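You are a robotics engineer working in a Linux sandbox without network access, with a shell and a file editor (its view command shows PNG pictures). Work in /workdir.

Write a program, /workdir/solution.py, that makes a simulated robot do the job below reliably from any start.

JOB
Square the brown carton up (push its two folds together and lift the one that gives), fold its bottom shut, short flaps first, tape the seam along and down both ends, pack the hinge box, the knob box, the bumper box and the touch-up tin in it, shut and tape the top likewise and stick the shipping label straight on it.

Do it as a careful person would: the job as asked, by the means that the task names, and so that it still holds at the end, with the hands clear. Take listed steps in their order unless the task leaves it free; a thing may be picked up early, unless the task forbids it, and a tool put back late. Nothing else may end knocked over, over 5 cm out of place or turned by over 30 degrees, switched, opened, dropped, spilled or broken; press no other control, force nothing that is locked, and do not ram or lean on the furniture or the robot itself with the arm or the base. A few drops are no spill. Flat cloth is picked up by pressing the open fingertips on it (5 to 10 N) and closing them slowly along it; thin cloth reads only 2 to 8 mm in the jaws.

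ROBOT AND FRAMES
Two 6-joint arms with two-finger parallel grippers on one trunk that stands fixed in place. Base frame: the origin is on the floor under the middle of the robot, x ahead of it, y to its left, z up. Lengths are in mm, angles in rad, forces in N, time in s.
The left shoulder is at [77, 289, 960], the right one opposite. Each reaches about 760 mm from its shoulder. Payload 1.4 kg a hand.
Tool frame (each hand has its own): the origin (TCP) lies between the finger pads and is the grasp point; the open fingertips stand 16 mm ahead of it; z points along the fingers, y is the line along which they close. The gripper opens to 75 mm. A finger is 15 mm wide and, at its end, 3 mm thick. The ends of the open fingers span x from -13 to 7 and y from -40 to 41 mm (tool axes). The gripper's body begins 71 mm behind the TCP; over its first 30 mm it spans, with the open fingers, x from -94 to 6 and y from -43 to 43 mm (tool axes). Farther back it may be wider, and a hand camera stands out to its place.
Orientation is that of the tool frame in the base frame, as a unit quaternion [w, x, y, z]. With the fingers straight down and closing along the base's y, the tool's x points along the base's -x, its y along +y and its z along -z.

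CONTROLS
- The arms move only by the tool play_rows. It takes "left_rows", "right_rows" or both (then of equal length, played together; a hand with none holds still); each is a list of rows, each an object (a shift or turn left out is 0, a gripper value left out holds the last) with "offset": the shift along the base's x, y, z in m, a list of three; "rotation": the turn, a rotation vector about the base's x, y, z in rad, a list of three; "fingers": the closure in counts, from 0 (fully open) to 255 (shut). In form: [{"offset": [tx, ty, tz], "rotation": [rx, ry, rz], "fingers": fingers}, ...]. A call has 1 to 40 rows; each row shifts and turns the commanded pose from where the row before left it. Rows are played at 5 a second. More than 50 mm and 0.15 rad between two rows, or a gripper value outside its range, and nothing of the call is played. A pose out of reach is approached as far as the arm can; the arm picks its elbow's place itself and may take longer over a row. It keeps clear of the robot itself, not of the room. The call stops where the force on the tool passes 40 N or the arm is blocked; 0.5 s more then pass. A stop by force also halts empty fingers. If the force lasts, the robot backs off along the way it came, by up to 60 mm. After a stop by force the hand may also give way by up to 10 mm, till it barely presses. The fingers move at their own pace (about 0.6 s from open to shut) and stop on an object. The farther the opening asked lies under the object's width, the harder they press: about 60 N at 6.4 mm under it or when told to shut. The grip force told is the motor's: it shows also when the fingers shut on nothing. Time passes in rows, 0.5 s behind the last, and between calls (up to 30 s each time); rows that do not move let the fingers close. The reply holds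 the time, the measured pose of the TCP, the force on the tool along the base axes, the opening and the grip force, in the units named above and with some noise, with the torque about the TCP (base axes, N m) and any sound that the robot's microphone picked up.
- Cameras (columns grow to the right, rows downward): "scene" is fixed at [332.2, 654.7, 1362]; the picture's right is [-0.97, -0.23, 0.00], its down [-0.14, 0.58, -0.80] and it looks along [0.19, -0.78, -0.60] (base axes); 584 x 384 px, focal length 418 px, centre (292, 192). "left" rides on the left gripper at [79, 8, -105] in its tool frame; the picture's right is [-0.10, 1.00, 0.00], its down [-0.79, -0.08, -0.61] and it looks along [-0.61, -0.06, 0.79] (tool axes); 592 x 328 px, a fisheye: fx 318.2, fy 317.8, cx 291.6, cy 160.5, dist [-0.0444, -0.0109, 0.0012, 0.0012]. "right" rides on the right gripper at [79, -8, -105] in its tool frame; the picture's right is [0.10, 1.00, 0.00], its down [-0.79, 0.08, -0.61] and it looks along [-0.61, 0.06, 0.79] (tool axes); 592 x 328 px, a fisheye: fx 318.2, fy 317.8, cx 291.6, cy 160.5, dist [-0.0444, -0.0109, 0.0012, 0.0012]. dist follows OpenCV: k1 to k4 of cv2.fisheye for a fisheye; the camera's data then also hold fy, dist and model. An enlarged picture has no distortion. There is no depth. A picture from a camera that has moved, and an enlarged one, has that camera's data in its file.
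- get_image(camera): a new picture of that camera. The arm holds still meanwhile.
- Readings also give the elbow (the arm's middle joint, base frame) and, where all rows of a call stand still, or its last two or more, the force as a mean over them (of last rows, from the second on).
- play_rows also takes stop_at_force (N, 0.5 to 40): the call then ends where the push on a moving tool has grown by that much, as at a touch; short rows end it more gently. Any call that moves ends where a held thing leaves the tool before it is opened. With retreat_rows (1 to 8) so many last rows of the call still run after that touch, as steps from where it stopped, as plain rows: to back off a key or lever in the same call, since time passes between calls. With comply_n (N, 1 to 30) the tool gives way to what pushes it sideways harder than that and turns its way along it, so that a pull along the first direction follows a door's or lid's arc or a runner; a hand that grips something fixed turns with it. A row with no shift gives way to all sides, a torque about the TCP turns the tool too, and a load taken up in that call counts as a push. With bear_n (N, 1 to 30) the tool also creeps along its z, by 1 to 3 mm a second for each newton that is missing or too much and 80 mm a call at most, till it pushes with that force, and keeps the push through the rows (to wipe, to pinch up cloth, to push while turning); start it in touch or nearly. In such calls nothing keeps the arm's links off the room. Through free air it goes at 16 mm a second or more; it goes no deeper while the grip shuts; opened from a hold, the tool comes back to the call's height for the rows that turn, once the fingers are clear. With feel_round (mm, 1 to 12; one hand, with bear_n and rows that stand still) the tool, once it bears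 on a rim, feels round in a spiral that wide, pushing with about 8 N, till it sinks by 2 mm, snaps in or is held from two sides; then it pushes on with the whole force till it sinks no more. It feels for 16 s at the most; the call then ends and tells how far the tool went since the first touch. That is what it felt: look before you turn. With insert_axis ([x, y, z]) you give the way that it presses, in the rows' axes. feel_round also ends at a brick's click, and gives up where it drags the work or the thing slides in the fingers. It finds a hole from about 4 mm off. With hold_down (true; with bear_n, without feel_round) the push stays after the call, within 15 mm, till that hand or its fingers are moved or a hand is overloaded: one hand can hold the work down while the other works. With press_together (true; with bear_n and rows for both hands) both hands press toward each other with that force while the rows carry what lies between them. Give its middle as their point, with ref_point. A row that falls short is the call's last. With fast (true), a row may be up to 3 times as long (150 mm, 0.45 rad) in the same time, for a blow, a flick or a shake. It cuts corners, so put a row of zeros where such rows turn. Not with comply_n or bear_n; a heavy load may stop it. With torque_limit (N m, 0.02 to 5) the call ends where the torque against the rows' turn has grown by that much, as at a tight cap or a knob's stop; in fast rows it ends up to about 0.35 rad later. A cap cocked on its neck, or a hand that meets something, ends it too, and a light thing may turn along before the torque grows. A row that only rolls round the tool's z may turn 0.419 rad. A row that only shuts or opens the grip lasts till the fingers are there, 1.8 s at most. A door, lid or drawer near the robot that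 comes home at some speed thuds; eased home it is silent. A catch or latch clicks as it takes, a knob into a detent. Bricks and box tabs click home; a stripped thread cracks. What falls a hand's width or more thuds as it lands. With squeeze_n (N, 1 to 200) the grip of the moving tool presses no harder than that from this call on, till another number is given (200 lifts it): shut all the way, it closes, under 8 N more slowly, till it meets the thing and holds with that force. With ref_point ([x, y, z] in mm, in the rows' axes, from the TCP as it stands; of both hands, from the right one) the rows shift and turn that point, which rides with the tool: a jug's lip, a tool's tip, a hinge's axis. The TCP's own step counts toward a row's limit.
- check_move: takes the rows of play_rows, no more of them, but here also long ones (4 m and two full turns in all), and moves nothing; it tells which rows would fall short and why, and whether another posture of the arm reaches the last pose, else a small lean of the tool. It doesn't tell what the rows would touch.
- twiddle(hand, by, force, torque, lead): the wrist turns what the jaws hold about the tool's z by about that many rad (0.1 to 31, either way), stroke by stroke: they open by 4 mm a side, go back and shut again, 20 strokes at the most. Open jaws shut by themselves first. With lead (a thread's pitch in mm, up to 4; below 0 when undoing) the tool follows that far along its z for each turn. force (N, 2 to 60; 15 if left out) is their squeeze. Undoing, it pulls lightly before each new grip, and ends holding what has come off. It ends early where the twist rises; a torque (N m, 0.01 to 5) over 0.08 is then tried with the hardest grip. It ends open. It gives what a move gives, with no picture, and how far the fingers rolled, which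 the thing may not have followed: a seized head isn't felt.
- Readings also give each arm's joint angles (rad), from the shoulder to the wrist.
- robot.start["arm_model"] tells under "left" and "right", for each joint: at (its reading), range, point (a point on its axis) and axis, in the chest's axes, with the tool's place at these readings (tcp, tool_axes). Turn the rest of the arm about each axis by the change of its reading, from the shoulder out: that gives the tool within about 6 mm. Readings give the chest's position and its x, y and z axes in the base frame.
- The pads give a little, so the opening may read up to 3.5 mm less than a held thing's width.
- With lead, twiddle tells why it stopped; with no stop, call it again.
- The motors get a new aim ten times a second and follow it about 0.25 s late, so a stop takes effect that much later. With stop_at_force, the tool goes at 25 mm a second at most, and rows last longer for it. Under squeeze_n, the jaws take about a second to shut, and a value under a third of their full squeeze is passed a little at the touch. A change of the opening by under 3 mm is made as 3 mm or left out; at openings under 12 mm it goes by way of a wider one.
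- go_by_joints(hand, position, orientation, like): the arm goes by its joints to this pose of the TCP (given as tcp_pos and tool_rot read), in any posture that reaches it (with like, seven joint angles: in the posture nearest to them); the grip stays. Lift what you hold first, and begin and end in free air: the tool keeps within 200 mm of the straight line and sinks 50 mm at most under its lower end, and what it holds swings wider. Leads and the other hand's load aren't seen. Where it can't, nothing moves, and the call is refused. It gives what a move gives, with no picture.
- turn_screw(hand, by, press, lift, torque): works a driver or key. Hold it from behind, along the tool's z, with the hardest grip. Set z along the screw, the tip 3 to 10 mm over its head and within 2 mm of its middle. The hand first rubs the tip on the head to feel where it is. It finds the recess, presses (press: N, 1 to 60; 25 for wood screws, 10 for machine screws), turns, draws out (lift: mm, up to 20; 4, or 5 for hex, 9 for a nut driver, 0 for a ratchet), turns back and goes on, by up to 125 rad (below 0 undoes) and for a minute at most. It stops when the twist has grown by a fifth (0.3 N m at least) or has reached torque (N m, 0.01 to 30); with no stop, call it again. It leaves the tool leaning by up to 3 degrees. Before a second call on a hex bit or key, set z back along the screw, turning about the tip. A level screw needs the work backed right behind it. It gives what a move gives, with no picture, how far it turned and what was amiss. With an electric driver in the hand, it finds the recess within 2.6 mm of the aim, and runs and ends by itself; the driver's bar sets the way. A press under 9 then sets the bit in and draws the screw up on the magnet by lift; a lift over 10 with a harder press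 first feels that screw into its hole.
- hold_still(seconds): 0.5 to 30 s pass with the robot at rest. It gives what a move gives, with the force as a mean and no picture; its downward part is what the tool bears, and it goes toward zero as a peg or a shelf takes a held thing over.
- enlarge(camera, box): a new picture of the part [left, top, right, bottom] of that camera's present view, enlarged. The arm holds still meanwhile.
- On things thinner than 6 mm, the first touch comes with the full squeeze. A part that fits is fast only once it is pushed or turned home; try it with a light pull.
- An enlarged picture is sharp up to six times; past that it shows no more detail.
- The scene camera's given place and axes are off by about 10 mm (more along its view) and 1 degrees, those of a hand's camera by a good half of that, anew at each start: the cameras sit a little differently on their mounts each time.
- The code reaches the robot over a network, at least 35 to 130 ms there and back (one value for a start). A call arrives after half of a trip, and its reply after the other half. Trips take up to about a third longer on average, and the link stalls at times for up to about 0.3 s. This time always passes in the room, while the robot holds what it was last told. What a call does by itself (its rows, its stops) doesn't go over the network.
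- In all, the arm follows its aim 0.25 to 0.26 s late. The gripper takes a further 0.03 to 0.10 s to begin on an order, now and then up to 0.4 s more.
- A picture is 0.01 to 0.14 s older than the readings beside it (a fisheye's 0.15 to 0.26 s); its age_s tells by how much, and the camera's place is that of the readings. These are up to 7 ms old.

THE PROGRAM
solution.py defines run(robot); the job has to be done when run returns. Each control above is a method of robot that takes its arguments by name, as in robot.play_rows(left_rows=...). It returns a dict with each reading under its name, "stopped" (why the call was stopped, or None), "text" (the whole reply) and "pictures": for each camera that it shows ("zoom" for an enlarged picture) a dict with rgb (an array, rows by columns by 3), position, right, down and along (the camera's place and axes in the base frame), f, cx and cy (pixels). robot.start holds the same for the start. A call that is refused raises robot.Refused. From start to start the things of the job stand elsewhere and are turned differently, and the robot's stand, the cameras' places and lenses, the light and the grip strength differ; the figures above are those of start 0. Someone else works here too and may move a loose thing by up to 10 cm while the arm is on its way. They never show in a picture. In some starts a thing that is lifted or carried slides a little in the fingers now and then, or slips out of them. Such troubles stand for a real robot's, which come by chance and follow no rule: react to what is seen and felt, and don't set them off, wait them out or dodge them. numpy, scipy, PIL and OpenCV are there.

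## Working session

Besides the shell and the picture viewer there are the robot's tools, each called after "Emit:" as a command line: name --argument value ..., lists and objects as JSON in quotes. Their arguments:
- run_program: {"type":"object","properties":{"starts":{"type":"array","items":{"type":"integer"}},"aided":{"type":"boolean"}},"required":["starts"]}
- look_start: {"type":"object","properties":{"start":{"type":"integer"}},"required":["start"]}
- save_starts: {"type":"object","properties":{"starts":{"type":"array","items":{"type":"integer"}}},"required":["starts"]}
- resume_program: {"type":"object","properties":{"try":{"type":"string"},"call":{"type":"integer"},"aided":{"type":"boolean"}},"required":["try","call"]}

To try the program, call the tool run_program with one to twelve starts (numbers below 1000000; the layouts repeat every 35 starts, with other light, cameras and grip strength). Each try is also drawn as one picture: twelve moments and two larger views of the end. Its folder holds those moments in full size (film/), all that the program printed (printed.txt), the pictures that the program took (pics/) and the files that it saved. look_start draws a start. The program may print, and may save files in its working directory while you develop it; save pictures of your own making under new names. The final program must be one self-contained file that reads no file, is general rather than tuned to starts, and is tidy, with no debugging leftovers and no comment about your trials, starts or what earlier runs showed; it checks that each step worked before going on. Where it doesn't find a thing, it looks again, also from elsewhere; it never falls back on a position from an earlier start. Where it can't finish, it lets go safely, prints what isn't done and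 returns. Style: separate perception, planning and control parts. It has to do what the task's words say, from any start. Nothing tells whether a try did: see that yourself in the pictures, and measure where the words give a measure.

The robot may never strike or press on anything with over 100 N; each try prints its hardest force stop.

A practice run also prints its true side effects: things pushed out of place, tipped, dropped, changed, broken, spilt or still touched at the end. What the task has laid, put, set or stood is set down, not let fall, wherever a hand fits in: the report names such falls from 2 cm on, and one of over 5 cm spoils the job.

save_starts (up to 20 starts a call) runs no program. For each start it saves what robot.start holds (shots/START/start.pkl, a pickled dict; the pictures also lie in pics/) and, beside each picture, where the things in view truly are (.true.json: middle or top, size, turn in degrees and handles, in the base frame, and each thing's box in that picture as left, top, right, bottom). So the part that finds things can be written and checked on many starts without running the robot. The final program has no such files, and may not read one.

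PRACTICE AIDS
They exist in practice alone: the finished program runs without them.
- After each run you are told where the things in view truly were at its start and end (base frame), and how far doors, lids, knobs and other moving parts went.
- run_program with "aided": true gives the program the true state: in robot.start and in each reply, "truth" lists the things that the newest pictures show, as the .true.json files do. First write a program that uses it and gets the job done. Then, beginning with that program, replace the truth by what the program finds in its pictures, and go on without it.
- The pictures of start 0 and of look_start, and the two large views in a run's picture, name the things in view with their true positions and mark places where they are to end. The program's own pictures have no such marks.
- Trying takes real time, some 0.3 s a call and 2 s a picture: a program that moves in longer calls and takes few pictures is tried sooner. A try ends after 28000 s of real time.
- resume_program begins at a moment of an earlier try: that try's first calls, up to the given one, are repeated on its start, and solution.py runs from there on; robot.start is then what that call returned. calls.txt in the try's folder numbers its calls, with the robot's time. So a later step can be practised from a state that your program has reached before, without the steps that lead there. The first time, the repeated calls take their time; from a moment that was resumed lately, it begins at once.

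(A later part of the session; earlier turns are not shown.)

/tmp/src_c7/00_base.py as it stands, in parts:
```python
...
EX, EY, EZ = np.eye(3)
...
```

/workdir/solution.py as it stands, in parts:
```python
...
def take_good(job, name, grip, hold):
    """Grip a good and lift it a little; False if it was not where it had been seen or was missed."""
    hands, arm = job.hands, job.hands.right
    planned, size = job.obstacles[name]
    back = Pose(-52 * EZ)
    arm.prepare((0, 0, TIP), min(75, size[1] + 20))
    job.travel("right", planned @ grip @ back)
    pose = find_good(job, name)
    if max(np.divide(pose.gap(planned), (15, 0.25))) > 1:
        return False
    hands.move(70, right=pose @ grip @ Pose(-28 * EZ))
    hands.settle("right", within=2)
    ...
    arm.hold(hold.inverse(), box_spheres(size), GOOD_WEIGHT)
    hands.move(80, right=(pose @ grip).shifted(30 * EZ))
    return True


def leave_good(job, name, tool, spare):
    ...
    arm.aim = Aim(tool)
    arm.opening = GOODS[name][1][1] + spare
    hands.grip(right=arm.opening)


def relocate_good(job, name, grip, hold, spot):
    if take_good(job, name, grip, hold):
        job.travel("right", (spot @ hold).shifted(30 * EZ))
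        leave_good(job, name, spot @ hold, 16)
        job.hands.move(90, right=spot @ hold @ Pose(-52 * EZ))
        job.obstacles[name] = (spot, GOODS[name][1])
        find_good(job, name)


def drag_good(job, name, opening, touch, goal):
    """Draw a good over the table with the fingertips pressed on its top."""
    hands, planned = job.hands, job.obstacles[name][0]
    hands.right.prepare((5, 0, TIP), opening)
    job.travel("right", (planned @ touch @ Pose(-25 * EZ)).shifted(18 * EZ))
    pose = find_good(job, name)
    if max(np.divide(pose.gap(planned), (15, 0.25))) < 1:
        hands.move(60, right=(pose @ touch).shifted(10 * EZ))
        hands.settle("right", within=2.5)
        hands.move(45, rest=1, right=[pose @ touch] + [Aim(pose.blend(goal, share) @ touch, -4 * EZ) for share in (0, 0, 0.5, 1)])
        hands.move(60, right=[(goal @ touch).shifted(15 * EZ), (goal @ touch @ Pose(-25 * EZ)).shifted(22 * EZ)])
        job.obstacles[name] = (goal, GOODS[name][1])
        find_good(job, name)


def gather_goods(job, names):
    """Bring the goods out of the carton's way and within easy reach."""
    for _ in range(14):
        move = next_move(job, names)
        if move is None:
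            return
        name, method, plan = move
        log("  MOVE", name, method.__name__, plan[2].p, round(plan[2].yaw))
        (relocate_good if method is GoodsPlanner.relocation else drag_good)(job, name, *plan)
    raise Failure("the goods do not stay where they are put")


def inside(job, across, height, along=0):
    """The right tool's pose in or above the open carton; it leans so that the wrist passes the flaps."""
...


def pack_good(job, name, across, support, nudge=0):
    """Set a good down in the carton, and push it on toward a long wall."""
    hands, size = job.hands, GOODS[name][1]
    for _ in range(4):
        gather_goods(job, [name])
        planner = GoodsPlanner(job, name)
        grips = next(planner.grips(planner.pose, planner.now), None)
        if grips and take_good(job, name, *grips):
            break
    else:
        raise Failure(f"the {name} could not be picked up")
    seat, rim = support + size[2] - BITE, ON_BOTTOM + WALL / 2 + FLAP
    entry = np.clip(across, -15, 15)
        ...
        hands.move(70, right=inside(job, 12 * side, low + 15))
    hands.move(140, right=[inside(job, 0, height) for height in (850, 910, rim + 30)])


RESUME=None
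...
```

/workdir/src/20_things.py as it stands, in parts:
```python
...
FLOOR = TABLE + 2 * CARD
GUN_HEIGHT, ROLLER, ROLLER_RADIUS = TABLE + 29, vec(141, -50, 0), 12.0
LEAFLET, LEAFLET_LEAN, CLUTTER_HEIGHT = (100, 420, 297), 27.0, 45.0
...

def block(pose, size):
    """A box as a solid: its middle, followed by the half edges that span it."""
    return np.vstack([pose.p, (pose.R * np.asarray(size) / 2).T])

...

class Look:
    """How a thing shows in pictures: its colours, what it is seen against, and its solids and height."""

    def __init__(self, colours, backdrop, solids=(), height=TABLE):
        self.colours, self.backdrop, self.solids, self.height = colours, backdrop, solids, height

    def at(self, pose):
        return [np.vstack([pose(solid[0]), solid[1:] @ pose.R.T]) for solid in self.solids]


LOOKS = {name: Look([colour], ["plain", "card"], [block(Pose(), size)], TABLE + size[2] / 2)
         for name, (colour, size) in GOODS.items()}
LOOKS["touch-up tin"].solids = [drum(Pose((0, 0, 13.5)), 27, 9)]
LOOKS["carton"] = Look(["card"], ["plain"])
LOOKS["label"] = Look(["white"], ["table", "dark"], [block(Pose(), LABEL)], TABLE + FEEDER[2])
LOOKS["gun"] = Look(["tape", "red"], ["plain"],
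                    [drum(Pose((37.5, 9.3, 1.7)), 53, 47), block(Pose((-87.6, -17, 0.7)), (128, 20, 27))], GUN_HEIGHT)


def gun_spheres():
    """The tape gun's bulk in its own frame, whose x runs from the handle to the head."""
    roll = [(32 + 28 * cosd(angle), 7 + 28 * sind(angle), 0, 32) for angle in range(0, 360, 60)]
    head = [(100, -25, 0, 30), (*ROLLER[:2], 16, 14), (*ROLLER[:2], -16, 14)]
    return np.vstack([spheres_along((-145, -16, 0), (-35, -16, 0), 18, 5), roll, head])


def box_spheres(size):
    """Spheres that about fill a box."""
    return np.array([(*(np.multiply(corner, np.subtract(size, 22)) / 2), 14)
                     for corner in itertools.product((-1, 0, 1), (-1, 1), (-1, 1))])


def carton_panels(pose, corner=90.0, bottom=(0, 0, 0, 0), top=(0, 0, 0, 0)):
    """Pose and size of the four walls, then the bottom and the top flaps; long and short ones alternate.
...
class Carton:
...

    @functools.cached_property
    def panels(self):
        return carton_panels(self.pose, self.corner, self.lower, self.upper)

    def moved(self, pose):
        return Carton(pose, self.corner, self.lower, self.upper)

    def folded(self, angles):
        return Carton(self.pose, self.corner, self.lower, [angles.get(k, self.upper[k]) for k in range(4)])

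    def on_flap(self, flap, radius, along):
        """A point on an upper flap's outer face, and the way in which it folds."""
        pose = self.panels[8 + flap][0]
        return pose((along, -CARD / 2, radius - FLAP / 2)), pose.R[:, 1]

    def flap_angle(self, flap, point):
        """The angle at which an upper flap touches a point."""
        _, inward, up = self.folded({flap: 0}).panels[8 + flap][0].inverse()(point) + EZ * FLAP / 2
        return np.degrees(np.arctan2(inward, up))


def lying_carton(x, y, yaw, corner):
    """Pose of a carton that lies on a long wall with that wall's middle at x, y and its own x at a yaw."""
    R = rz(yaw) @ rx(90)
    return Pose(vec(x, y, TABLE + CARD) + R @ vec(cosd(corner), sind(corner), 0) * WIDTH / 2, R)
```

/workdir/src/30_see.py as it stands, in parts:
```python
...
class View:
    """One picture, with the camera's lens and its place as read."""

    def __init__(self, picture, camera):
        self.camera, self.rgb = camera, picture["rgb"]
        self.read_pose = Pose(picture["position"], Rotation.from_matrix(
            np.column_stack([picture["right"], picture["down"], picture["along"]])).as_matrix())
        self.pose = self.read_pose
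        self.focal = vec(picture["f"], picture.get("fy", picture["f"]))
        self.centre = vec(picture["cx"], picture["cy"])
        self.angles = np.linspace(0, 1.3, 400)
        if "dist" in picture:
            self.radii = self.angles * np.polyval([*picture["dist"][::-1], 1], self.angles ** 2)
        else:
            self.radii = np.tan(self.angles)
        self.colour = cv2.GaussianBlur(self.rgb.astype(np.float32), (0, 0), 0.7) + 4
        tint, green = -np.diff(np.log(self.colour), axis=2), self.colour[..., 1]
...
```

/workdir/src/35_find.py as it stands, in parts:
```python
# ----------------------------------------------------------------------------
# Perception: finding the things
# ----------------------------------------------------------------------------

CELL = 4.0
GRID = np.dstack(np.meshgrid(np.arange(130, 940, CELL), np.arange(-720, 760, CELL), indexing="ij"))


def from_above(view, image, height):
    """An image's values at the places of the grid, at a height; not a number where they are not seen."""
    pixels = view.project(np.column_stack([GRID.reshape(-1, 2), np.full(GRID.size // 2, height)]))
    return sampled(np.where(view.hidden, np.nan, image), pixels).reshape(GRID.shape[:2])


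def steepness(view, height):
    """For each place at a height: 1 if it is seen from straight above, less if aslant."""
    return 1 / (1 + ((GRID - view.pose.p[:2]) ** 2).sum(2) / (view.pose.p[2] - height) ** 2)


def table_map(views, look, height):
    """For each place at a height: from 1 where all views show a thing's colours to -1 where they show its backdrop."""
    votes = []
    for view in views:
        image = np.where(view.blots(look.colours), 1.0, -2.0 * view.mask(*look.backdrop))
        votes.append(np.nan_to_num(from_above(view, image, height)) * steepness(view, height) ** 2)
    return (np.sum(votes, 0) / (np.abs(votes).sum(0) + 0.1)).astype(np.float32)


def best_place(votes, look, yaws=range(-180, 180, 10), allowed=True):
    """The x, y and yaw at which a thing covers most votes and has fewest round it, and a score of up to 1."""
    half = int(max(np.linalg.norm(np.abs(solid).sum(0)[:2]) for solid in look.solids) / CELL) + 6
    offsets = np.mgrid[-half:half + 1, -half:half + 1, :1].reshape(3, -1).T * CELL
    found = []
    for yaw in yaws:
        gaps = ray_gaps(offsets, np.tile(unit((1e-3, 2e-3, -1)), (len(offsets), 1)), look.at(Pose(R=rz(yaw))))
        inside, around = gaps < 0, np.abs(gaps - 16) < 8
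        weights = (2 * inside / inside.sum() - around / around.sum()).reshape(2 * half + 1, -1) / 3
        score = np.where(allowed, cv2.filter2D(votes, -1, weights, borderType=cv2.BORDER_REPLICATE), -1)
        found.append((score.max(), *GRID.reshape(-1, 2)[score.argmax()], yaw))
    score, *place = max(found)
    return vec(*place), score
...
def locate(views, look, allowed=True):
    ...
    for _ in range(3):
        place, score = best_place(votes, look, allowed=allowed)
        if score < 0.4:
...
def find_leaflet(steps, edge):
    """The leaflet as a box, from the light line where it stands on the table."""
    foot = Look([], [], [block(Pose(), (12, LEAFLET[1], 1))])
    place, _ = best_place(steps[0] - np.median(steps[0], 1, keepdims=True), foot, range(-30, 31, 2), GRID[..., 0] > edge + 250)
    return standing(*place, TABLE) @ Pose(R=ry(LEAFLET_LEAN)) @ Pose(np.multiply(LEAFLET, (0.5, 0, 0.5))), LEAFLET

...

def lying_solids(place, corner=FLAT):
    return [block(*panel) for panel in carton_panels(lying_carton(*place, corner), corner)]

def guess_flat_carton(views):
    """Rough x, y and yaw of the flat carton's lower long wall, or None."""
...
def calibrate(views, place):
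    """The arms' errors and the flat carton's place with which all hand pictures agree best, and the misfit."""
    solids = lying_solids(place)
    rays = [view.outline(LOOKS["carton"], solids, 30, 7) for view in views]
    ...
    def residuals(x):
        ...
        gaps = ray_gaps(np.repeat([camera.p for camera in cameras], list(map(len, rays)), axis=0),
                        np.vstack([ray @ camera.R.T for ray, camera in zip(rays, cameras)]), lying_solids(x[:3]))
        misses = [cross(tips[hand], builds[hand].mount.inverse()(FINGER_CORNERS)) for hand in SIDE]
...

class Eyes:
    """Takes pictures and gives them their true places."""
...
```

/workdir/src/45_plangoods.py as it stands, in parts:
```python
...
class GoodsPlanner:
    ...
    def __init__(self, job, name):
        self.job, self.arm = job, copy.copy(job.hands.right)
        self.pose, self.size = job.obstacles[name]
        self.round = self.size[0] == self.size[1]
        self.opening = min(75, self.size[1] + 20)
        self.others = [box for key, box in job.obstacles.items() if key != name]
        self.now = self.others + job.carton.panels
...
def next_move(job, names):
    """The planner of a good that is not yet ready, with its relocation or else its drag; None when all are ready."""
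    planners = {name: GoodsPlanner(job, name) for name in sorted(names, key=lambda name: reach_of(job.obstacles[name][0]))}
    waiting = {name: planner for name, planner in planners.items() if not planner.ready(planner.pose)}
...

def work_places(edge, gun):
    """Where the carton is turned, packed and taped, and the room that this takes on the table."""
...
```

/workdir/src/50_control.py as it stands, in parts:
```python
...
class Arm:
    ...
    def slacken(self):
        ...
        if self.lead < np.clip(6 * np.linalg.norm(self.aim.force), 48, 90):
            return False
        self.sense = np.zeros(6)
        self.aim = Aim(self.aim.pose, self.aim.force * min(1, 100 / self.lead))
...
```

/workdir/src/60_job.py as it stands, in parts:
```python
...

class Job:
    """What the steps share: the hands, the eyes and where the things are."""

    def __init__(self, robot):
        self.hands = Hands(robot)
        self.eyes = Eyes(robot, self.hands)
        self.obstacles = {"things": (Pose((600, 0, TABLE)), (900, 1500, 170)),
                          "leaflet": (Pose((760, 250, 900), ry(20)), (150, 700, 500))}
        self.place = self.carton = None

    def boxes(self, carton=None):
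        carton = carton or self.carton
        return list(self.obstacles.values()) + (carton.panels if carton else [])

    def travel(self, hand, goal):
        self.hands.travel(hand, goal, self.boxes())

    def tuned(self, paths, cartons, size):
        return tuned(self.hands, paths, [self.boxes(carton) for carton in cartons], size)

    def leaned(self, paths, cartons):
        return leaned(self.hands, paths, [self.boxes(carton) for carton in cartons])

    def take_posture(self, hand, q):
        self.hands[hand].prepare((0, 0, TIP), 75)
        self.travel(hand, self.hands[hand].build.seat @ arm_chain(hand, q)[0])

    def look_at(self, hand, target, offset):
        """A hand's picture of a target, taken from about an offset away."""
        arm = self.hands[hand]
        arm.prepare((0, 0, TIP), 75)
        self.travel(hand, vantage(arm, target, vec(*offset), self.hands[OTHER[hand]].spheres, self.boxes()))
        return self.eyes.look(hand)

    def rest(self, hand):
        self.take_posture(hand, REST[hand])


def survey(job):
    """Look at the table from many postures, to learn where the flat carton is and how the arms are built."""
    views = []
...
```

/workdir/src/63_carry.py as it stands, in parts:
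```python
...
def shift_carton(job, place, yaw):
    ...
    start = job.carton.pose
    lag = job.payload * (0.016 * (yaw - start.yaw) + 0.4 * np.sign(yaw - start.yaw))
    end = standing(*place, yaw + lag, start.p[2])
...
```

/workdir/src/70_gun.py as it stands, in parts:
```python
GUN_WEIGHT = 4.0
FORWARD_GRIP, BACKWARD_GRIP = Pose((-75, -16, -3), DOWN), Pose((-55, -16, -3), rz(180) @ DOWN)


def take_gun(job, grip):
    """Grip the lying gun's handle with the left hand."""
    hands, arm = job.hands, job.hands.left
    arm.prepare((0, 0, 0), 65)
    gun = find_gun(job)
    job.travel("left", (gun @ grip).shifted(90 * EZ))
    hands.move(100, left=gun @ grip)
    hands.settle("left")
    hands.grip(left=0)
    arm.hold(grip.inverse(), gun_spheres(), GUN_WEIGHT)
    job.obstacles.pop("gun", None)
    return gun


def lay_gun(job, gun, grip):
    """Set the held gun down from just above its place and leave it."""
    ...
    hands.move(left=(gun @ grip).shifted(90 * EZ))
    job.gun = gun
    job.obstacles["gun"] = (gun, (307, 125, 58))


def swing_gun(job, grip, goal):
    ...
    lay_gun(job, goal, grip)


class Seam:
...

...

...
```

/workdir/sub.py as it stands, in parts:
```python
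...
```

```bash
cd /workdir && python3 - <<'E'
from sub import *
# things
cut('20','class Look:','def gun_spheres','''class Look:
    """How a thing shows in pictures: its colours, what it is seen against, and its solids.

    Its frame lies at a height, and it looks the same again after a turn by the period (degrees).
    """

    def __init__(self, colours, backdrop, solids=(), height=TABLE, period=180):
        self.colours, self.backdrop, self.solids, self.height, self.period = colours, backdrop, solids, height, period

    def at(self, pose):
        return [np.vstack([pose(solid[0]), solid[1:] @ pose.R.T]) for solid in self.solids]


LOOKS = {name: Look([colour], ["plain", "card"], [block(Pose(), GOODS[name])], TABLE + GOODS[name][2] / 2)
         for name, colour in (("hinge box", "blue"), ("knob box", "green"), ("bumper box", "yellow"))}
LOOKS["touch-up tin"] = Look(["red"], ["plain", "card", "blue"], [drum(Pose((0, 0, 13.5)), 27, 9)], TABLE + 18, 10)
LOOKS["carton"] = Look(["card"], ["plain"])
LOOKS["label"] = Look(["white"], ["table", "dark"], [block(Pose(), LABEL)], TABLE + FEEDER[2])
LOOKS["tape gun"] = Look(["tape", "red"], ["plain"], height=TABLE + 29, period=360,
                         solids=[drum(Pose(ROLL), 53, 47), block(Pose((-87.6, -17, 0.7)), (128, 20, 27))])

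# The boxes that a thing takes up, in its own frame.
BULK = {name: [(Pose(), size)] for name, size in GOODS.items()}
BULK["label"] = [(Pose((26, 0, -FEEDER[2] / 2)), FEEDER), (Pose(), LABEL)]
BULK["tape gun"] = [(Pose((-88, -17, 0)), (130, 24, 30)), (Pose(ROLL), (104, 104, 58)),
                    (Pose((115, -32, 0), rz(-35)), (84, 44, 58))]


def bulk(name, pose):
    return [(pose @ part, size) for part, size in BULK[name]]


''')
cut('20','GUN_HEIGHT, ROLLER','\n\ndef block','''ROLL, ROLLER, ROLLER_RADIUS = vec(37.5, 9.3, 1.7), vec(141, -50, 0), 12.0
LEAFLET, LEAFLET_LEAN, CLUTTER_HEIGHT = (100, 420, 297), 27.0, 45.0
LABEL, FEEDER = (114, 76, 0.5), (118, 120, 75)
GOODS = {"hinge box": (85, 52, 45), "knob box": (75, 52, 50), "bumper box": (70, 45, 28), "touch-up tin": (54, 54, 36)}
''')
sub('20','''    def moved(self, pose):
        return Carton(pose, self.corner, self.lower, self.upper)
''','''    @functools.cached_property
    def solids(self):
        return np.array([block(*panel) for panel in self.panels])

    @property
    def hull(self):
        """The box round the whole carton."""
        solids = self.moved(Pose()).solids
        spans = np.abs(solids[:, 1:]).sum(1)
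        low, high = (solids[:, 0] - spans).min(0), (solids[:, 0] + spans).max(0)
        return self.pose @ Pose((low + high) / 2), high - low

    def moved(self, pose):
        return Carton(pose, self.corner, self.lower, self.upper)

    def nudged(self, x, y, yaw):
        return self.moved(Pose(self.pose.p + (x, y, 0), rz(yaw) @ self.pose.R))

    def righted(self):
        """The same carton; if it stands on its head, with its frame turned over."""
        if self.pose.R[2, 2] > -0.5:
            return self
        order = [NEAR, LEFT, FAR, RIGHT]
        return Carton(self.pose @ Pose(R=rx(180)), 180 - self.corner, self.upper[order], self.lower[order])
''')
cut('20','def lying_carton',None,'''def lying_carton(x, y, yaw, corner=FLAT):
    """A carton on a long wall, whose middle is at x, y; the yaw is that of the way to the fold that lies free."""
    R = rz(yaw) @ rx(90)
    middle = vec(x, y, TABLE + CARD) + R @ vec(cosd(corner), sind(corner), 0) * WIDTH / 2
    return Carton(Pose(middle, R @ rz(180)), corner)


''')
# find
cut('35','def lying_solids','def guess_flat','''def fit_carton(views, carton):
    """The carton's place and angles near what is expected, and the share of its outline that fits."""
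    shift, _, _ = match(views, LOOKS["carton"], lambda x: [block(*carton.nudged(*x).hull)], (0, 0, 0), (60, 60, 15), 60)
    flat = carton.corner < 10
    spread = np.r_[15, 15, 5, 0.1 if flat or carton.lower.any() else 5, [0.1 if flat else 10] * 4]

    def shaped(x):
        return Carton(carton.nudged(*x[:3]).pose, carton.corner + x[3], carton.lower, carton.upper + x[4:])

    fits = [match(views, LOOKS["carton"], lambda x: shaped(x).solids, np.r_[start, np.zeros(5)], spread)
            for start in (0 * shift, shift)]
    numbers, doubt, share = max(fits, key=lambda found: found[2])
    log("   FC", shift, numbers, doubt, [round(f[2], 2) for f in fits])
    return shaped(numbers), share * (doubt[:2].max() < 3)


''')
sub('35','solids = lying_solids(place)','solids = lying_carton(*place).solids','lying_solids(x[:3])','lying_carton(*x[:3]).solids',
'def best_place(votes, look, yaws=range(-180, 180, 10), allowed=True):','def best_place(votes, look, yaws, allowed=True):',
'best_place(votes, look, allowed=allowed)','best_place(votes, look, range(-look.period // 2, look.period // 2, 10), allowed)')
cut('35','class Eyes:',None,'')
sub('30','''        if "dist" in picture:
            self.radii = self.angles * np.polyval([*picture["dist"][::-1], 1], self.angles ** 2)
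        else:
            self.radii = np.tan(self.angles)
''','''        self.radii = self.angles * np.polyval([*picture["dist"][::-1], 1], self.angles ** 2)
''','''        self.read_pose = Pose(''','''        self.pose = Pose(''','''        self.pose = self.read_pose
''','','''"""One picture, with the camera's lens and its place as read."""''','''"""One picture of a hand's camera, with its lens and its place."""''')
# goods planner
sub('45','''        self.pose, self.size = job.obstacles[name]
''','''        self.pose, self.size = job.things[name], GOODS[name]
''','[box for key, box in job.obstacles.items() if key != name]','job.surroundings(name)','reach_of(job.obstacles[name][0])','reach_of(job.things[name])')
cut('45','def work_places',None,'')
open('src/47_planplaces.py','w').write('''# ----------------------------------------------------------------------------
# Planning: places for the carton and the tape gun
# ----------------------------------------------------------------------------

FORWARD_GRIP, BACKWARD_GRIP = Pose((-75, -16, -3), DOWN), Pose((-55, -16, -3), rz(180) @ DOWN)


def work_places(edge, gun, leaflet):
    """Where the carton is opened, turned, packed and taped, and the room that this takes on the table."""
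    least = np.clip(leaflet[0] - 205, 385, 412)
    x, y = max(least, edge + 100), np.clip(gun[1] - 360, -15, 55)
    near = max(least, edge + 75)
    places = {"flat": vec(x, y + 115), "turn": vec(x, y), "tape": vec(max(least + 4, edge + 58), 45),
              "pack": standing(near, min(y, np.interp(near, (412, 450), (25, 0))), 114, ON_BOTTOM)}
    reserved = [(Pose((x, y + 30, TABLE)), (296, 430, 300)), (Pose((x + 27, y, TABLE)), (125, 556, 300))]
    return places, reserved


def gun_park(job):
    """A place near the gun's own, out of the carton's way, where its handle can be gripped either way round."""
    arm, home = copy.copy(job.hands.left), job.things["tape gun"]
    arm.prepare((0, 0, 0), 65)
    others, right, spheres = job.surroundings("tape gun") + job.carton.panels, job.hands.right.spheres, gun_spheres()

    def merit(pose):
        room = min(box_gaps(placed(pose, spheres), job.reserved).min(), 25)
        return room - 0.08 * np.linalg.norm(pose.p - home.p) - 0.1 * abs(pose.yaw - home.yaw)

    poses = [standing(x, y, yaw, home.p[2]) for x in np.arange(300, 640, 20) for yaw in range(-90, 1, 10)
             for y in np.arange(job.left_edge - 50, 280, -20)]
    poses = [pose for pose in poses if pose(ROLL)[0] > job.edge + 55 and pose(ROLL)[1] < job.left_edge - 55]
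    for pose in sorted(poses, key=merit, reverse=True):
        if box_gaps(placed(pose, spheres), others).min() > 12 and all(
                ease(arm, (pose @ grip).shifted(up * EZ), right, others) > 0.5
                for grip in (BACKWARD_GRIP, FORWARD_GRIP) for up in (0, 110)):
            return pose
    raise Failure("there is no place to turn the tape gun round")


def flat_route(job):
    """Places through which the flat carton slides to where it is opened, or a part of that way."""
    start, goal = job.carton.pose, lying_carton(*job.places["flat"], -90).pose
    share = 1 / np.ceil(start.gap(goal)[1] / 0.9 + 1e-3)
    size = job.carton.hull[1] - 10
    rim = np.array([(*size * (x, 0, z) / 2, 5) for x in np.linspace(-1, 1, 13) for z in np.linspace(-1, 1, 9)
                    if max(abs(x), abs(z)) == 1])
    others, route = job.surroundings() + FIXTURES[1:], [start]
    for part in np.linspace(0, share, 5)[1:]:
        pose = start.blend(goal, part)

        def room(shift):
            return min(box_gaps(placed(pose.shifted((*shift, 0)), rim), others).min(), 12) / 12 - shift @ shift / 4000

        route.append(pose.shifted((*climb(room, 2, 60)[0] * (part < 1), 0)))
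    return [job.carton.moved(pose) for pose in route]


''')
cut('60','class Job:',None,'''class Job:
    """What the steps share: the hands, and where the things are."""

    def __init__(self, robot):
        self.robot, self.hands = robot, Hands(robot)
        self.fixed = [(Pose((600, 0, TABLE)), (900, 1500, 170)), (Pose((760, 250, 900), ry(20)), (150, 700, 500))]
        self.things, self.packed = {}, {}
        self.carton = self.edge = self.left_edge = self.places = self.reserved = self.gun_home = None

    def surroundings(self, without=None):
        """The boxes of all that stands on the table, but for the carton."""
        return self.fixed + [box for name, pose in self.things.items() if name != without for box in bulk(name, pose)]

    def boxes(self, carton=None):
        carton = carton or self.carton
        return self.surroundings() + (carton.panels if carton else [])

    def travel(self, hand, goal):
        self.hands.travel(hand, goal, self.boxes())

    def tuned(self, paths, cartons, size):
        return tuned(self.hands, paths, [self.boxes(carton) for carton in cartons], size)

    def leaned(self, paths, cartons):
        return leaned(self.hands, paths, [self.boxes(carton) for carton in cartons])

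    def take_posture(self, hand, q):
        self.hands[hand].opening = 75
        self.travel(hand, self.hands[hand].build.seat @ arm_chain(hand, q)[0])

    def rest(self, hand):
        self.take_posture(hand, REST[hand])

    def look(self, hand):
        """A picture from where a hand is."""
        self.hands.wait(0.5)
        arm, view = self.hands[hand], View(self.robot.get_image(camera=hand)["pictures"][hand], hand)
        view.posture, view.width = (arm.q, arm.torques), arm.width
        view.blockers = self.hands[OTHER[hand]].spheres + (0, 0, 0, 12)
        view.ride(arm.build, 6 if self.carton else 22)
        return view

    def look_at(self, hand, target, offset):
        """A hand's picture of a target, taken from about an offset away."""
        arm = self.hands[hand]
        contact, opening = arm.contact, arm.opening
        arm.prepare((0, 0, 150), 75)
        self.travel(hand, vantage(arm, target, vec(*offset), self.hands[OTHER[hand]].spheres, self.boxes()))
        arm.prepare(contact, opening)
        return self.look(hand)


def survey(job):
    """Look at the table from many postures, to learn how the arms are built and where the things are."""
    views = []
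    job.rest("right")
    for hand in SIDE:
        for q in SURVEY[hand]:
            job.take_posture(hand, q)
            views.append(job.look(hand))
        views += [job.look_at(hand, vec(x, y, TABLE), offset) for x, y, offset in OVERVIEW[hand]]
        job.rest(hand)
        views.append(job.look(hand))
    place = guess_flat_carton(views)
    if place is None:
        raise Failure("no flat carton is to be seen")
    place, errors, misfit = calibrate(views, place)
    log("CAL", place, misfit)
    if misfit > 2:
        raise Failure("the pictures of the carton do not agree")
    for hand in SIDE:
        job.hands[hand].rebuild(errors[hand])
    for view in views:
        view.ride(job.hands[view.camera].build, 6)
    job.carton = lying_carton(*place)
    map_table(job, views)


def map_table(job, views):
    """Note where the things and the table's edges are, and choose the places to work at."""
    for name in BULK:
        pose = locate(views, LOOKS[name])
        hand = "left" if name == "tape gun" else "right"
        for x, y in itertools.product((420, 680), (400, 150)) if pose is None else ():
            views.append(job.look_at(hand, vec(x, SIDE[hand] * y, TABLE), (200 - x / 2, 0, 340)))
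        pose = pose or locate(views, LOOKS[name]) or locate(views[-4:], LOOKS[name])
        if pose is None:
            raise Failure(f"the {name} is not to be seen")
        job.things[name] = pose
    steps = light_steps(views) * clear_of(job.carton.panels)
    job.edge, job.left_edge = find_table(steps)
    foot = find_leaflet(steps, job.edge)
    job.fixed = [(foot @ Pose(R=ry(LEAFLET_LEAN)) @ Pose(np.multiply(LEAFLET, (0.5, 0, 0.5))), LEAFLET)]
    job.fixed += find_clutter(views, job.edge, job.boxes())
    job.places, job.reserved = work_places(job.edge, job.things["tape gun"].p, foot.p)


def search(job, hand, name):
    """Find a thing again round where it was, from above and if need be from the sides."""
    last, look, views = job.things[name], LOOKS[name], []
    for shift in ((0, 0, 0), (0, 90, 0), (0, -90, 0), (-90, 0, 0)):
        views.append(job.look_at(hand, last.p + shift, (200 - last.p[0] / 2, 0, 310)))
        pose = locate(views, look, np.linalg.norm(GRID - last.p[:2], axis=2) < 60 + 70 * len(views))
        if pose:
            job.things[name] = standing(*pose.p[:2], last.yaw + wrap(pose.yaw - last.yaw, look.period), pose.p[2])
            return job.things[name]
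    raise Failure(f"the {name} is not to be found")


def approach(job, hand, name, tool):
    """Take a hand to a pose by a thing, and give the thing's exact pose as it is seen from there."""
    def unmoved(seen):
        return max(np.divide(seen.gap(planned), (15, 0.25))) < 1

    planned = job.things[name]
    job.travel(hand, planned @ tool)
    pose, share = refine([job.look(hand)], LOOKS[name], planned)
    log("   APP", name, pose and (pose.p - planned.p, round(pose.yaw - planned.yaw, 1)), round(share, 2))
    if pose is None or not unmoved(pose):
        pose = search(job, hand, name)
        if not unmoved(pose):
            raise Failure(f"the {name} has been moved")
        job.travel(hand, pose @ tool)
    job.things[name] = pose
    return pose


def find_carton(job, *others):
    """Look at the carton from both sides; tells whether it is as expected, rather than like one of the others."""
    views = []
    for offset in ((-70, 260, 330), (-170, 130, 370)):
        views += [job.look_at(hand, job.carton.pose.p, np.multiply(offset, (1, side, 1))) for hand, side in SIDE.items()]
        cartons, shares = zip(*[fit_carton(views, carton) for carton in (job.carton, *others)])
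        if max(shares) > 0.6:
            job.carton = cartons[np.argmax(shares)]
            return np.argmax(shares) == 0
    raise Failure("the carton does not look as it should")


''')
sub('35','''    """The leaflet as a box, from the light line where it stands on the table."""''','''    """The middle of the light line on which the leaflet stands on the table."""''',
'standing(*place, TABLE) @ Pose(R=ry(LEAFLET_LEAN)) @ Pose(np.multiply(LEAFLET, (0.5, 0, 0.5))), LEAFLET','standing(*place, TABLE)')
open('src/62_square.py','w').write('''def pointing(hand, point):
    """Tool axes that lean away from the shoulder, the more the farther off a point is."""
    x, y, _ = point - SHOULDER * (1, -SIDE[hand], 1)
    return rz(np.degrees(np.arctan2(y, x))) @ ry(-np.interp(np.hypot(x, y), (400, 700), (10, 62))) @ DOWN


def slide_flat_carton(job):
    """Draw the flat carton to where it is opened, with a fingertip of each hand pressed on it."""
    hands, goal = job.hands, lying_carton(*job.places["flat"], -90).pose
    for _ in range(5):
        if max(np.divide(job.carton.pose.gap(goal), (16, 0.1))) < 1:
            return
        route = flat_route(job)
        across = route[2].pose.R.T @ EY
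        paths = {}
        for hand, side in SIDE.items():
            hands[hand].prepare((3, 0, TIP), 0)
            points = [carton.pose(105 * side * across) + 5 * EZ for carton in route]
            paths[hand] = [hands[hand].touching(point, pointing(hand, point)) for point in points]
        paths = job.leaned(paths, route)
        for hand, path in paths.items():
            job.travel(hand, path[0].shifted(30 * EZ))
        hands.move(60, **{hand: [path[0]] + [Aim(pose, -5 * EZ) for pose in path] for hand, path in paths.items()})
        hands.move(60, **{hand: [path[-1], path[-1].shifted(35 * EZ)] for hand, path in paths.items()})
        job.carton = route[-1]
        find_carton(job, route[0])
    raise Failure("the flat carton does not slide into place")


class Folds:
    """Aims for the left hand at the fold that stays down and for the right hand at the one that rises."""

    def __init__(self, job):
        self.hands, self.yaw = job.hands, job.carton.pose.yaw - 180
        self.start = job.carton.panels[NEAR][0].p[:2]
        self.slide = rz(self.yaw)[:2, 0] * (self.start[1] - job.places["turn"][1] + 10)
        job.hands.left.prepare((-1, -3, TIP), 0)
        job.hands.right.prepare((-1, 10, TIP), 14)

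    def place(self, angle):
        """The lower wall's x, y and yaw; it is slid toward the right hand while the carton opens."""
        return *self.start + self.slide * np.interp(angle, (55, 105), (0, 1)), self.yaw

    def aim(self, hand, angle, point, tilt, force):
        frame = standing(*self.place(angle), TABLE + CARD) @ Pose(R=rz(90))
        return Aim(frame @ self.hands[hand].touching(point, rx(tilt) @ DOWN), frame.R @ force)

    def staying(self, angle, push=0, press=0, aside=0, up=0):
        tilt = np.interp(angle, (30, 60, 108), (25, 28, 52))
        height = 6 * sind(tilt) - CARD + up + np.interp(angle, (35, 55), (0, 10))
        return self.aim("left", angle, (0, LENGTH / 2 + aside, height), -tilt, (0, -push, -press))

    def rising(self, angle, push=0, press=0, aside=0, up=0):
        point = vec(0, -LENGTH / 2 - WIDTH * cosd(angle) - aside, WIDTH * sind(angle) + up)
        force = push * unit(LENGTH / 2 * EY - point) - press * EZ
        return self.aim("right", angle, point, np.interp(angle, (10, 90), (30, 12)), force)

    def open(self, *angles):
        pushes = np.interp(angles, (12, 35), (11, 4))
        presses = np.interp(angles, (30, 45), (3, 0))
        self.hands.move(70, left=list(map(self.staying, angles, 0.8 * pushes, presses)),
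                        right=list(map(self.rising, angles, pushes)))

    @property
    def rise(self):
        return self.hands.right.point[2] - TABLE - CARD


def square_up(job):
    """Push the carton's two folds together, lift the one that gives, and press it over till it stays square."""
    hands, folds = job.hands, Folds(job)
    staying, rising = folds.staying, folds.rising
    job.travel("left", staying(FLAT, aside=8, up=60).pose)
    job.travel("right", rising(FLAT, aside=8, up=60).pose)
    hands.move(100, left=staying(FLAT, aside=8, up=12), right=rising(FLAT, aside=8, up=12))
    hands.settle(*SIDE)
    hands.move(40, rest=2, left=staying(FLAT, press=2, aside=8), right=rising(FLAT, press=2, aside=8))
    hands.move(30, rest=2, left=staying(FLAT, 2, 2), right=rising(FLAT, 2, 1.5))
    hands.move(30, rest=2, left=staying(FLAT, 6, 4), right=rising(FLAT, 7, 1))
    for push in (7, 10, 13):
        hands.move(40, rest=1, left=staying(7, 0.8 * push, 4), right=rising(7, push))
        log("  POP", push, folds.rise, hands.left.point - hands.right.point)
        probe()
    for angles in ((12,), (18,), (25, 35), (45, 55, 65), (75, 85, 95), (102, 108)):
        folds.open(*angles)
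        log("  POP", angles, folds.rise, hands.left.point - hands.right.point)
        probe()
    hands.move(60, right=rising(110, 1, 6.5))
    hands.move(100, left=[staying(108, aside=50, up=40), staying(108, aside=120, up=160)])
    hands.move(60, right=[rising(angle, 1, 4.5) for angle in (120, 130, 138, 146)])
    hands.wait(7)
    probe()
    hands.move(80, right=[rising(135, 0, 3), rising(120, 0, 2), rising(105, 0, 1), rising(92), rising(90, aside=40, up=20)])
    flat, job.carton = job.carton, lying_carton(*folds.place(146), 90)
    if not find_carton(job, flat):
        raise Failure("the carton has not opened")


''')
open('src/78_label.py','w').write('''PINCH = Pose((-47, 0, 0), ry(22) @ rx(90) @ ry(-90) @ DOWN) @ Pose((0, 0, -8))
LABEL_PLACE = Pose((0, -44, LID + CARD))


def take_label(job):
    """Pinch the label's free end and draw it off its feeder; gives the tool's pose in the flat label's frame."""
    hands, arm = job.hands, job.hands.right
    arm.prepare((0, 0, 8), 30)
    label, goal = job.things["label"], job.carton.pose @ LABEL_PLACE

    def paths(numbers):
        pinch = Pose(PINCH(arm.contact), turn(numbers[0] * EZ) @ PINCH.R) @ Pose(-arm.contact)
        return {"right": [label @ pinch, label @ pinch.shifted((-28, 0, 0)), label @ pinch.shifted((-75, 0, 40)),
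                          goal @ pinch.shifted((0, 0, 9)), goal @ pinch.shifted((-35, 0, 16))]}

    pinch = label.inverse() @ job.tuned(paths, [job.carton] * 5, 1)["right"][0]
    label = approach(job, "right", "label", pinch.shifted((-50, 0, 45)))
    hands.move(80, right=label @ pinch.shifted((-28, 0, 0)))
    hands.settle("right")
    hands.move(50, right=label @ pinch)
    hands.settle("right")
    hands.grip(right=0)
    hands.move(30, rest=2, right=label @ pinch.shifted((-28, 0, 5)))
    hands.move(40, right=label @ pinch.shifted((-80, 0, 45)))
    hands.move(80, right=label @ pinch.shifted((-80, 0, 150)))
    arm.hold(pinch.inverse(), np.array([(-10, 0, -35, 55)]), 0)
    return pinch


def stick_label(job):
    """Lay the label along the shut top, hanging end first, and press it on."""
    hands = job.hands
    job.rest("left")
    pinch, goal = take_label(job), job.carton.pose @ LABEL_PLACE
    hands.left.prepare((3, 0, TIP), 0)

    def held(along, up):
        return goal @ pinch.shifted((along, 0, up - CARD))

    def finger(along, up=0, press=0):
        return Aim(goal @ hands.left.touching((along, 0, up - CARD), rz(-70) @ ry(-30) @ DOWN), -press * EZ)

    job.travel("right", held(26, 130))
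    hands.settle("right")
    hands.move(40, rest=2, right=[held(26, 62), held(11, 40), held(2, 16), held(0, 9)])
    hands.right.release()
    job.travel("left", finger(30, 30).pose)
    hands.move(40, rest=2, left=[finger(30), finger(30, press=8)])
    hands.grip(right=10)
    hands.move(40, right=held(-33, 16))
    hands.move(right=held(-73, 60))
    job.rest("right")
    for last, along in ((30, -5), (-5, -42)):
        hands.move(50, rest=2, left=[finger(last), finger(last, 14), finger(along, 14), finger(along), finger(along, press=8)])
    hands.move(60, left=[finger(-42), finger(-42, 40)])


''')
# gun
cut('70','GUN_WEIGHT','def lay_gun','''GUN_WEIGHT = 4.0


def take_gun(job, grip):
    """Grip the lying gun's handle with the left hand."""
    hands, arm = job.hands, job.hands.left
    arm.prepare((0, 0, 0), 65)
    gun = approach(job, "left", "tape gun", grip.shifted(110 * EZ))
    hands.move(100, left=gun @ grip)
    hands.settle("left")
    hands.grip(left=0)
    arm.hold(grip.inverse(), gun_spheres(), GUN_WEIGHT)
    return job.things.pop("tape gun")


''')
sub('70','''    job.gun = gun
    job.obstacles["gun"] = (gun, (307, 125, 58))
''','''    job.things["tape gun"] = gun
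''','''    lay_gun(job, goal, grip)
''','''    lay_gun(job, goal, grip)
    return gun


def park_gun(job):
    job.gun_home = swing_gun(job, FORWARD_GRIP, gun_park(job))


def return_gun(job):
    swing_gun(job, FORWARD_GRIP, job.gun_home)
''')
sub('63','job.payload','len(job.packed)')
sub('75','''    planned, size = job.obstacles[name]
    back = Pose(-52 * EZ)
''','''    size, back = GOODS[name], Pose(-52 * EZ)
''','''    job.travel("right", planned @ grip @ back)
    pose = find_good(job, name)
    if max(np.divide(pose.gap(planned), (15, 0.25))) > 1:
        return False
''','''    pose = approach(job, "right", name, grip @ back)
''','''        return False
    del job.obstacles[name]''','''        raise Failure(f"the {name} was missed")
    del job.things[name]''','''.shifted(30 * EZ))
    return True
''','''.shifted(30 * EZ))
''','; False if it was not where it had been seen or was missed.','.','GOODS[name][1][1] + spare','GOODS[name][1] + spare')
cut('75','def relocate_good','def inside','''def relocate_good(job, name, grip, hold, spot):
    take_good(job, name, grip, hold)
    job.travel("right", (spot @ hold).shifted(30 * EZ))
    leave_good(job, name, spot @ hold, 16)
    job.hands.move(90, right=spot @ hold @ Pose(-52 * EZ))
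    job.things[name] = spot
    job.things[name] = refine([job.look("right")], LOOKS[name], spot)[0] or search(job, "right", name)


def drag_good(job, name, opening, touch, goal):
    """Draw a good over the table with the fingertips pressed on its top."""
    hands = job.hands
    hands.right.prepare((5, 0, TIP), opening)
    pose = approach(job, "right", name, (touch @ Pose(-25 * EZ)).shifted(18 * EZ))
    hands.move(60, right=(pose @ touch).shifted(10 * EZ))
    hands.settle("right", within=2.5)
    hands.move(45, rest=1, right=[pose @ touch] + [Aim(pose.blend(goal, share) @ touch, -4 * EZ) for share in (0, 0, 0.5, 1)])
    hands.move(60, right=[(goal @ touch).shifted(15 * EZ), (goal @ touch @ Pose(-25 * EZ)).shifted(22 * EZ)])
    job.things[name] = goal
    search(job, "right", name)


def gather_goods(job, names=GOODS):
    """Bring the goods out of the carton's way and within easy reach."""
    for _ in range(14):
        move = next_move(job, names)
        if move is None:
            return
        name, method, plan = move
        log("  MOVE", name, method.__name__, job.things[name].p, round(job.things[name].yaw), plan[2].p, round(plan[2].yaw))
        (relocate_good if method is GoodsPlanner.relocation else drag_good)(job, name, *plan)
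        log("  GOT", job.things[name].p, round(job.things[name].yaw))
    raise Failure("the goods do not stay where they are put")


''')
cut('75','    hands, size = job.hands, GOODS[name][1]','    seat, rim','''    hands, size = job.hands, GOODS[name]
    gather_goods(job, [name])
    planner = GoodsPlanner(job, name)
    grips = next(planner.grips(planner.pose, planner.now), None)
    if grips is None:
        raise Failure(f"there is no room to grip the {name}")
    take_good(job, name, *grips)
''')
sub('75','''(850, 910, rim + 30)])
''','''(850, 910, rim + 30)])
    job.packed[name] = Pose((0, nudge or across, support + size[2] / 2 - ON_BOTTOM))
''')
open('src/80_main.py','w').write('''def roll_over(job, grip, tilt, height):
    before = job.carton
    tumble(job, vec(*grip), tilt, height)
    job.carton = job.carton.righted()
    if not find_carton(job, before):
        raise Failure("the carton has not rolled over")


def turn_to(job, place, yaw):
    place = job.places[place]
    place = place.p[:2] if isinstance(place, Pose) else place
    shift_carton(job, place, yaw)
    find_carton(job)
    log("  AT", job.carton.pose.p[:2] - place, round(job.carton.pose.yaw - yaw, 1))


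def short_flaps(job):
    if not fold_short_flaps(job):
        raise Failure("short flaps")
    find_carton(job)


def long_flaps(job):
    if not crease_long_flaps(job):
        raise Failure("long flaps")
    find_carton(job)


def tape(job):
    tape_seam(job)
    job.carton = job.carton.folded(dict.fromkeys(range(4), 90))
    find_carton(job)


def pack(job, *details):
    job.rest("left")
    pack_good(job, *details)


SHUTTING = [(short_flaps,), (turn_to, "tape", 45), (long_flaps,), (turn_to, "tape", 25), (tape,)]
STEPS = [(survey,), (gather_goods,), (park_gun,), (slide_flat_carton,), (square_up,),
         (roll_over, (0, 0, 25), 24, ON_FLAPS), *SHUTTING, (turn_to, "tape", 50), (turn_to, "turn", 90),
         (roll_over, (0, 0, 0), 35, ON_WALL), (roll_over, (-22, 0, 25), 30, ON_BOTTOM), (turn_to, "pack", 114),
         (pack, "knob box", -27, FLOOR, -59), (pack, "bumper box", 22, FLOOR - 2, 66), (pack, "hinge box", 3, FLOOR),
         (pack, "touch-up tin", 4, FLOOR + 45), (find_carton,), *SHUTTING, (return_gun,), (stick_label,),
         (Job.rest, "left"), (Job.rest, "right")]


''')
E
grep -n "obstacles\b\|eyes\|job.place\b" src/6* src/7* src/45* | head
```

```text
src/45_plangoods.py:29:    def fits(self, tool, obstacles, opening):
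src/45_plangoods.py:31:        return all(ease(self.arm, tool.shifted(shift), self.left, obstacles) > 0.4
src/45_plangoods.py:34:    def grips(self, pose, obstacles, leans=((0, 0),)):
src/45_plangoods.py:38:            if self.fits(pose @ grip, obstacles, self.opening):
```

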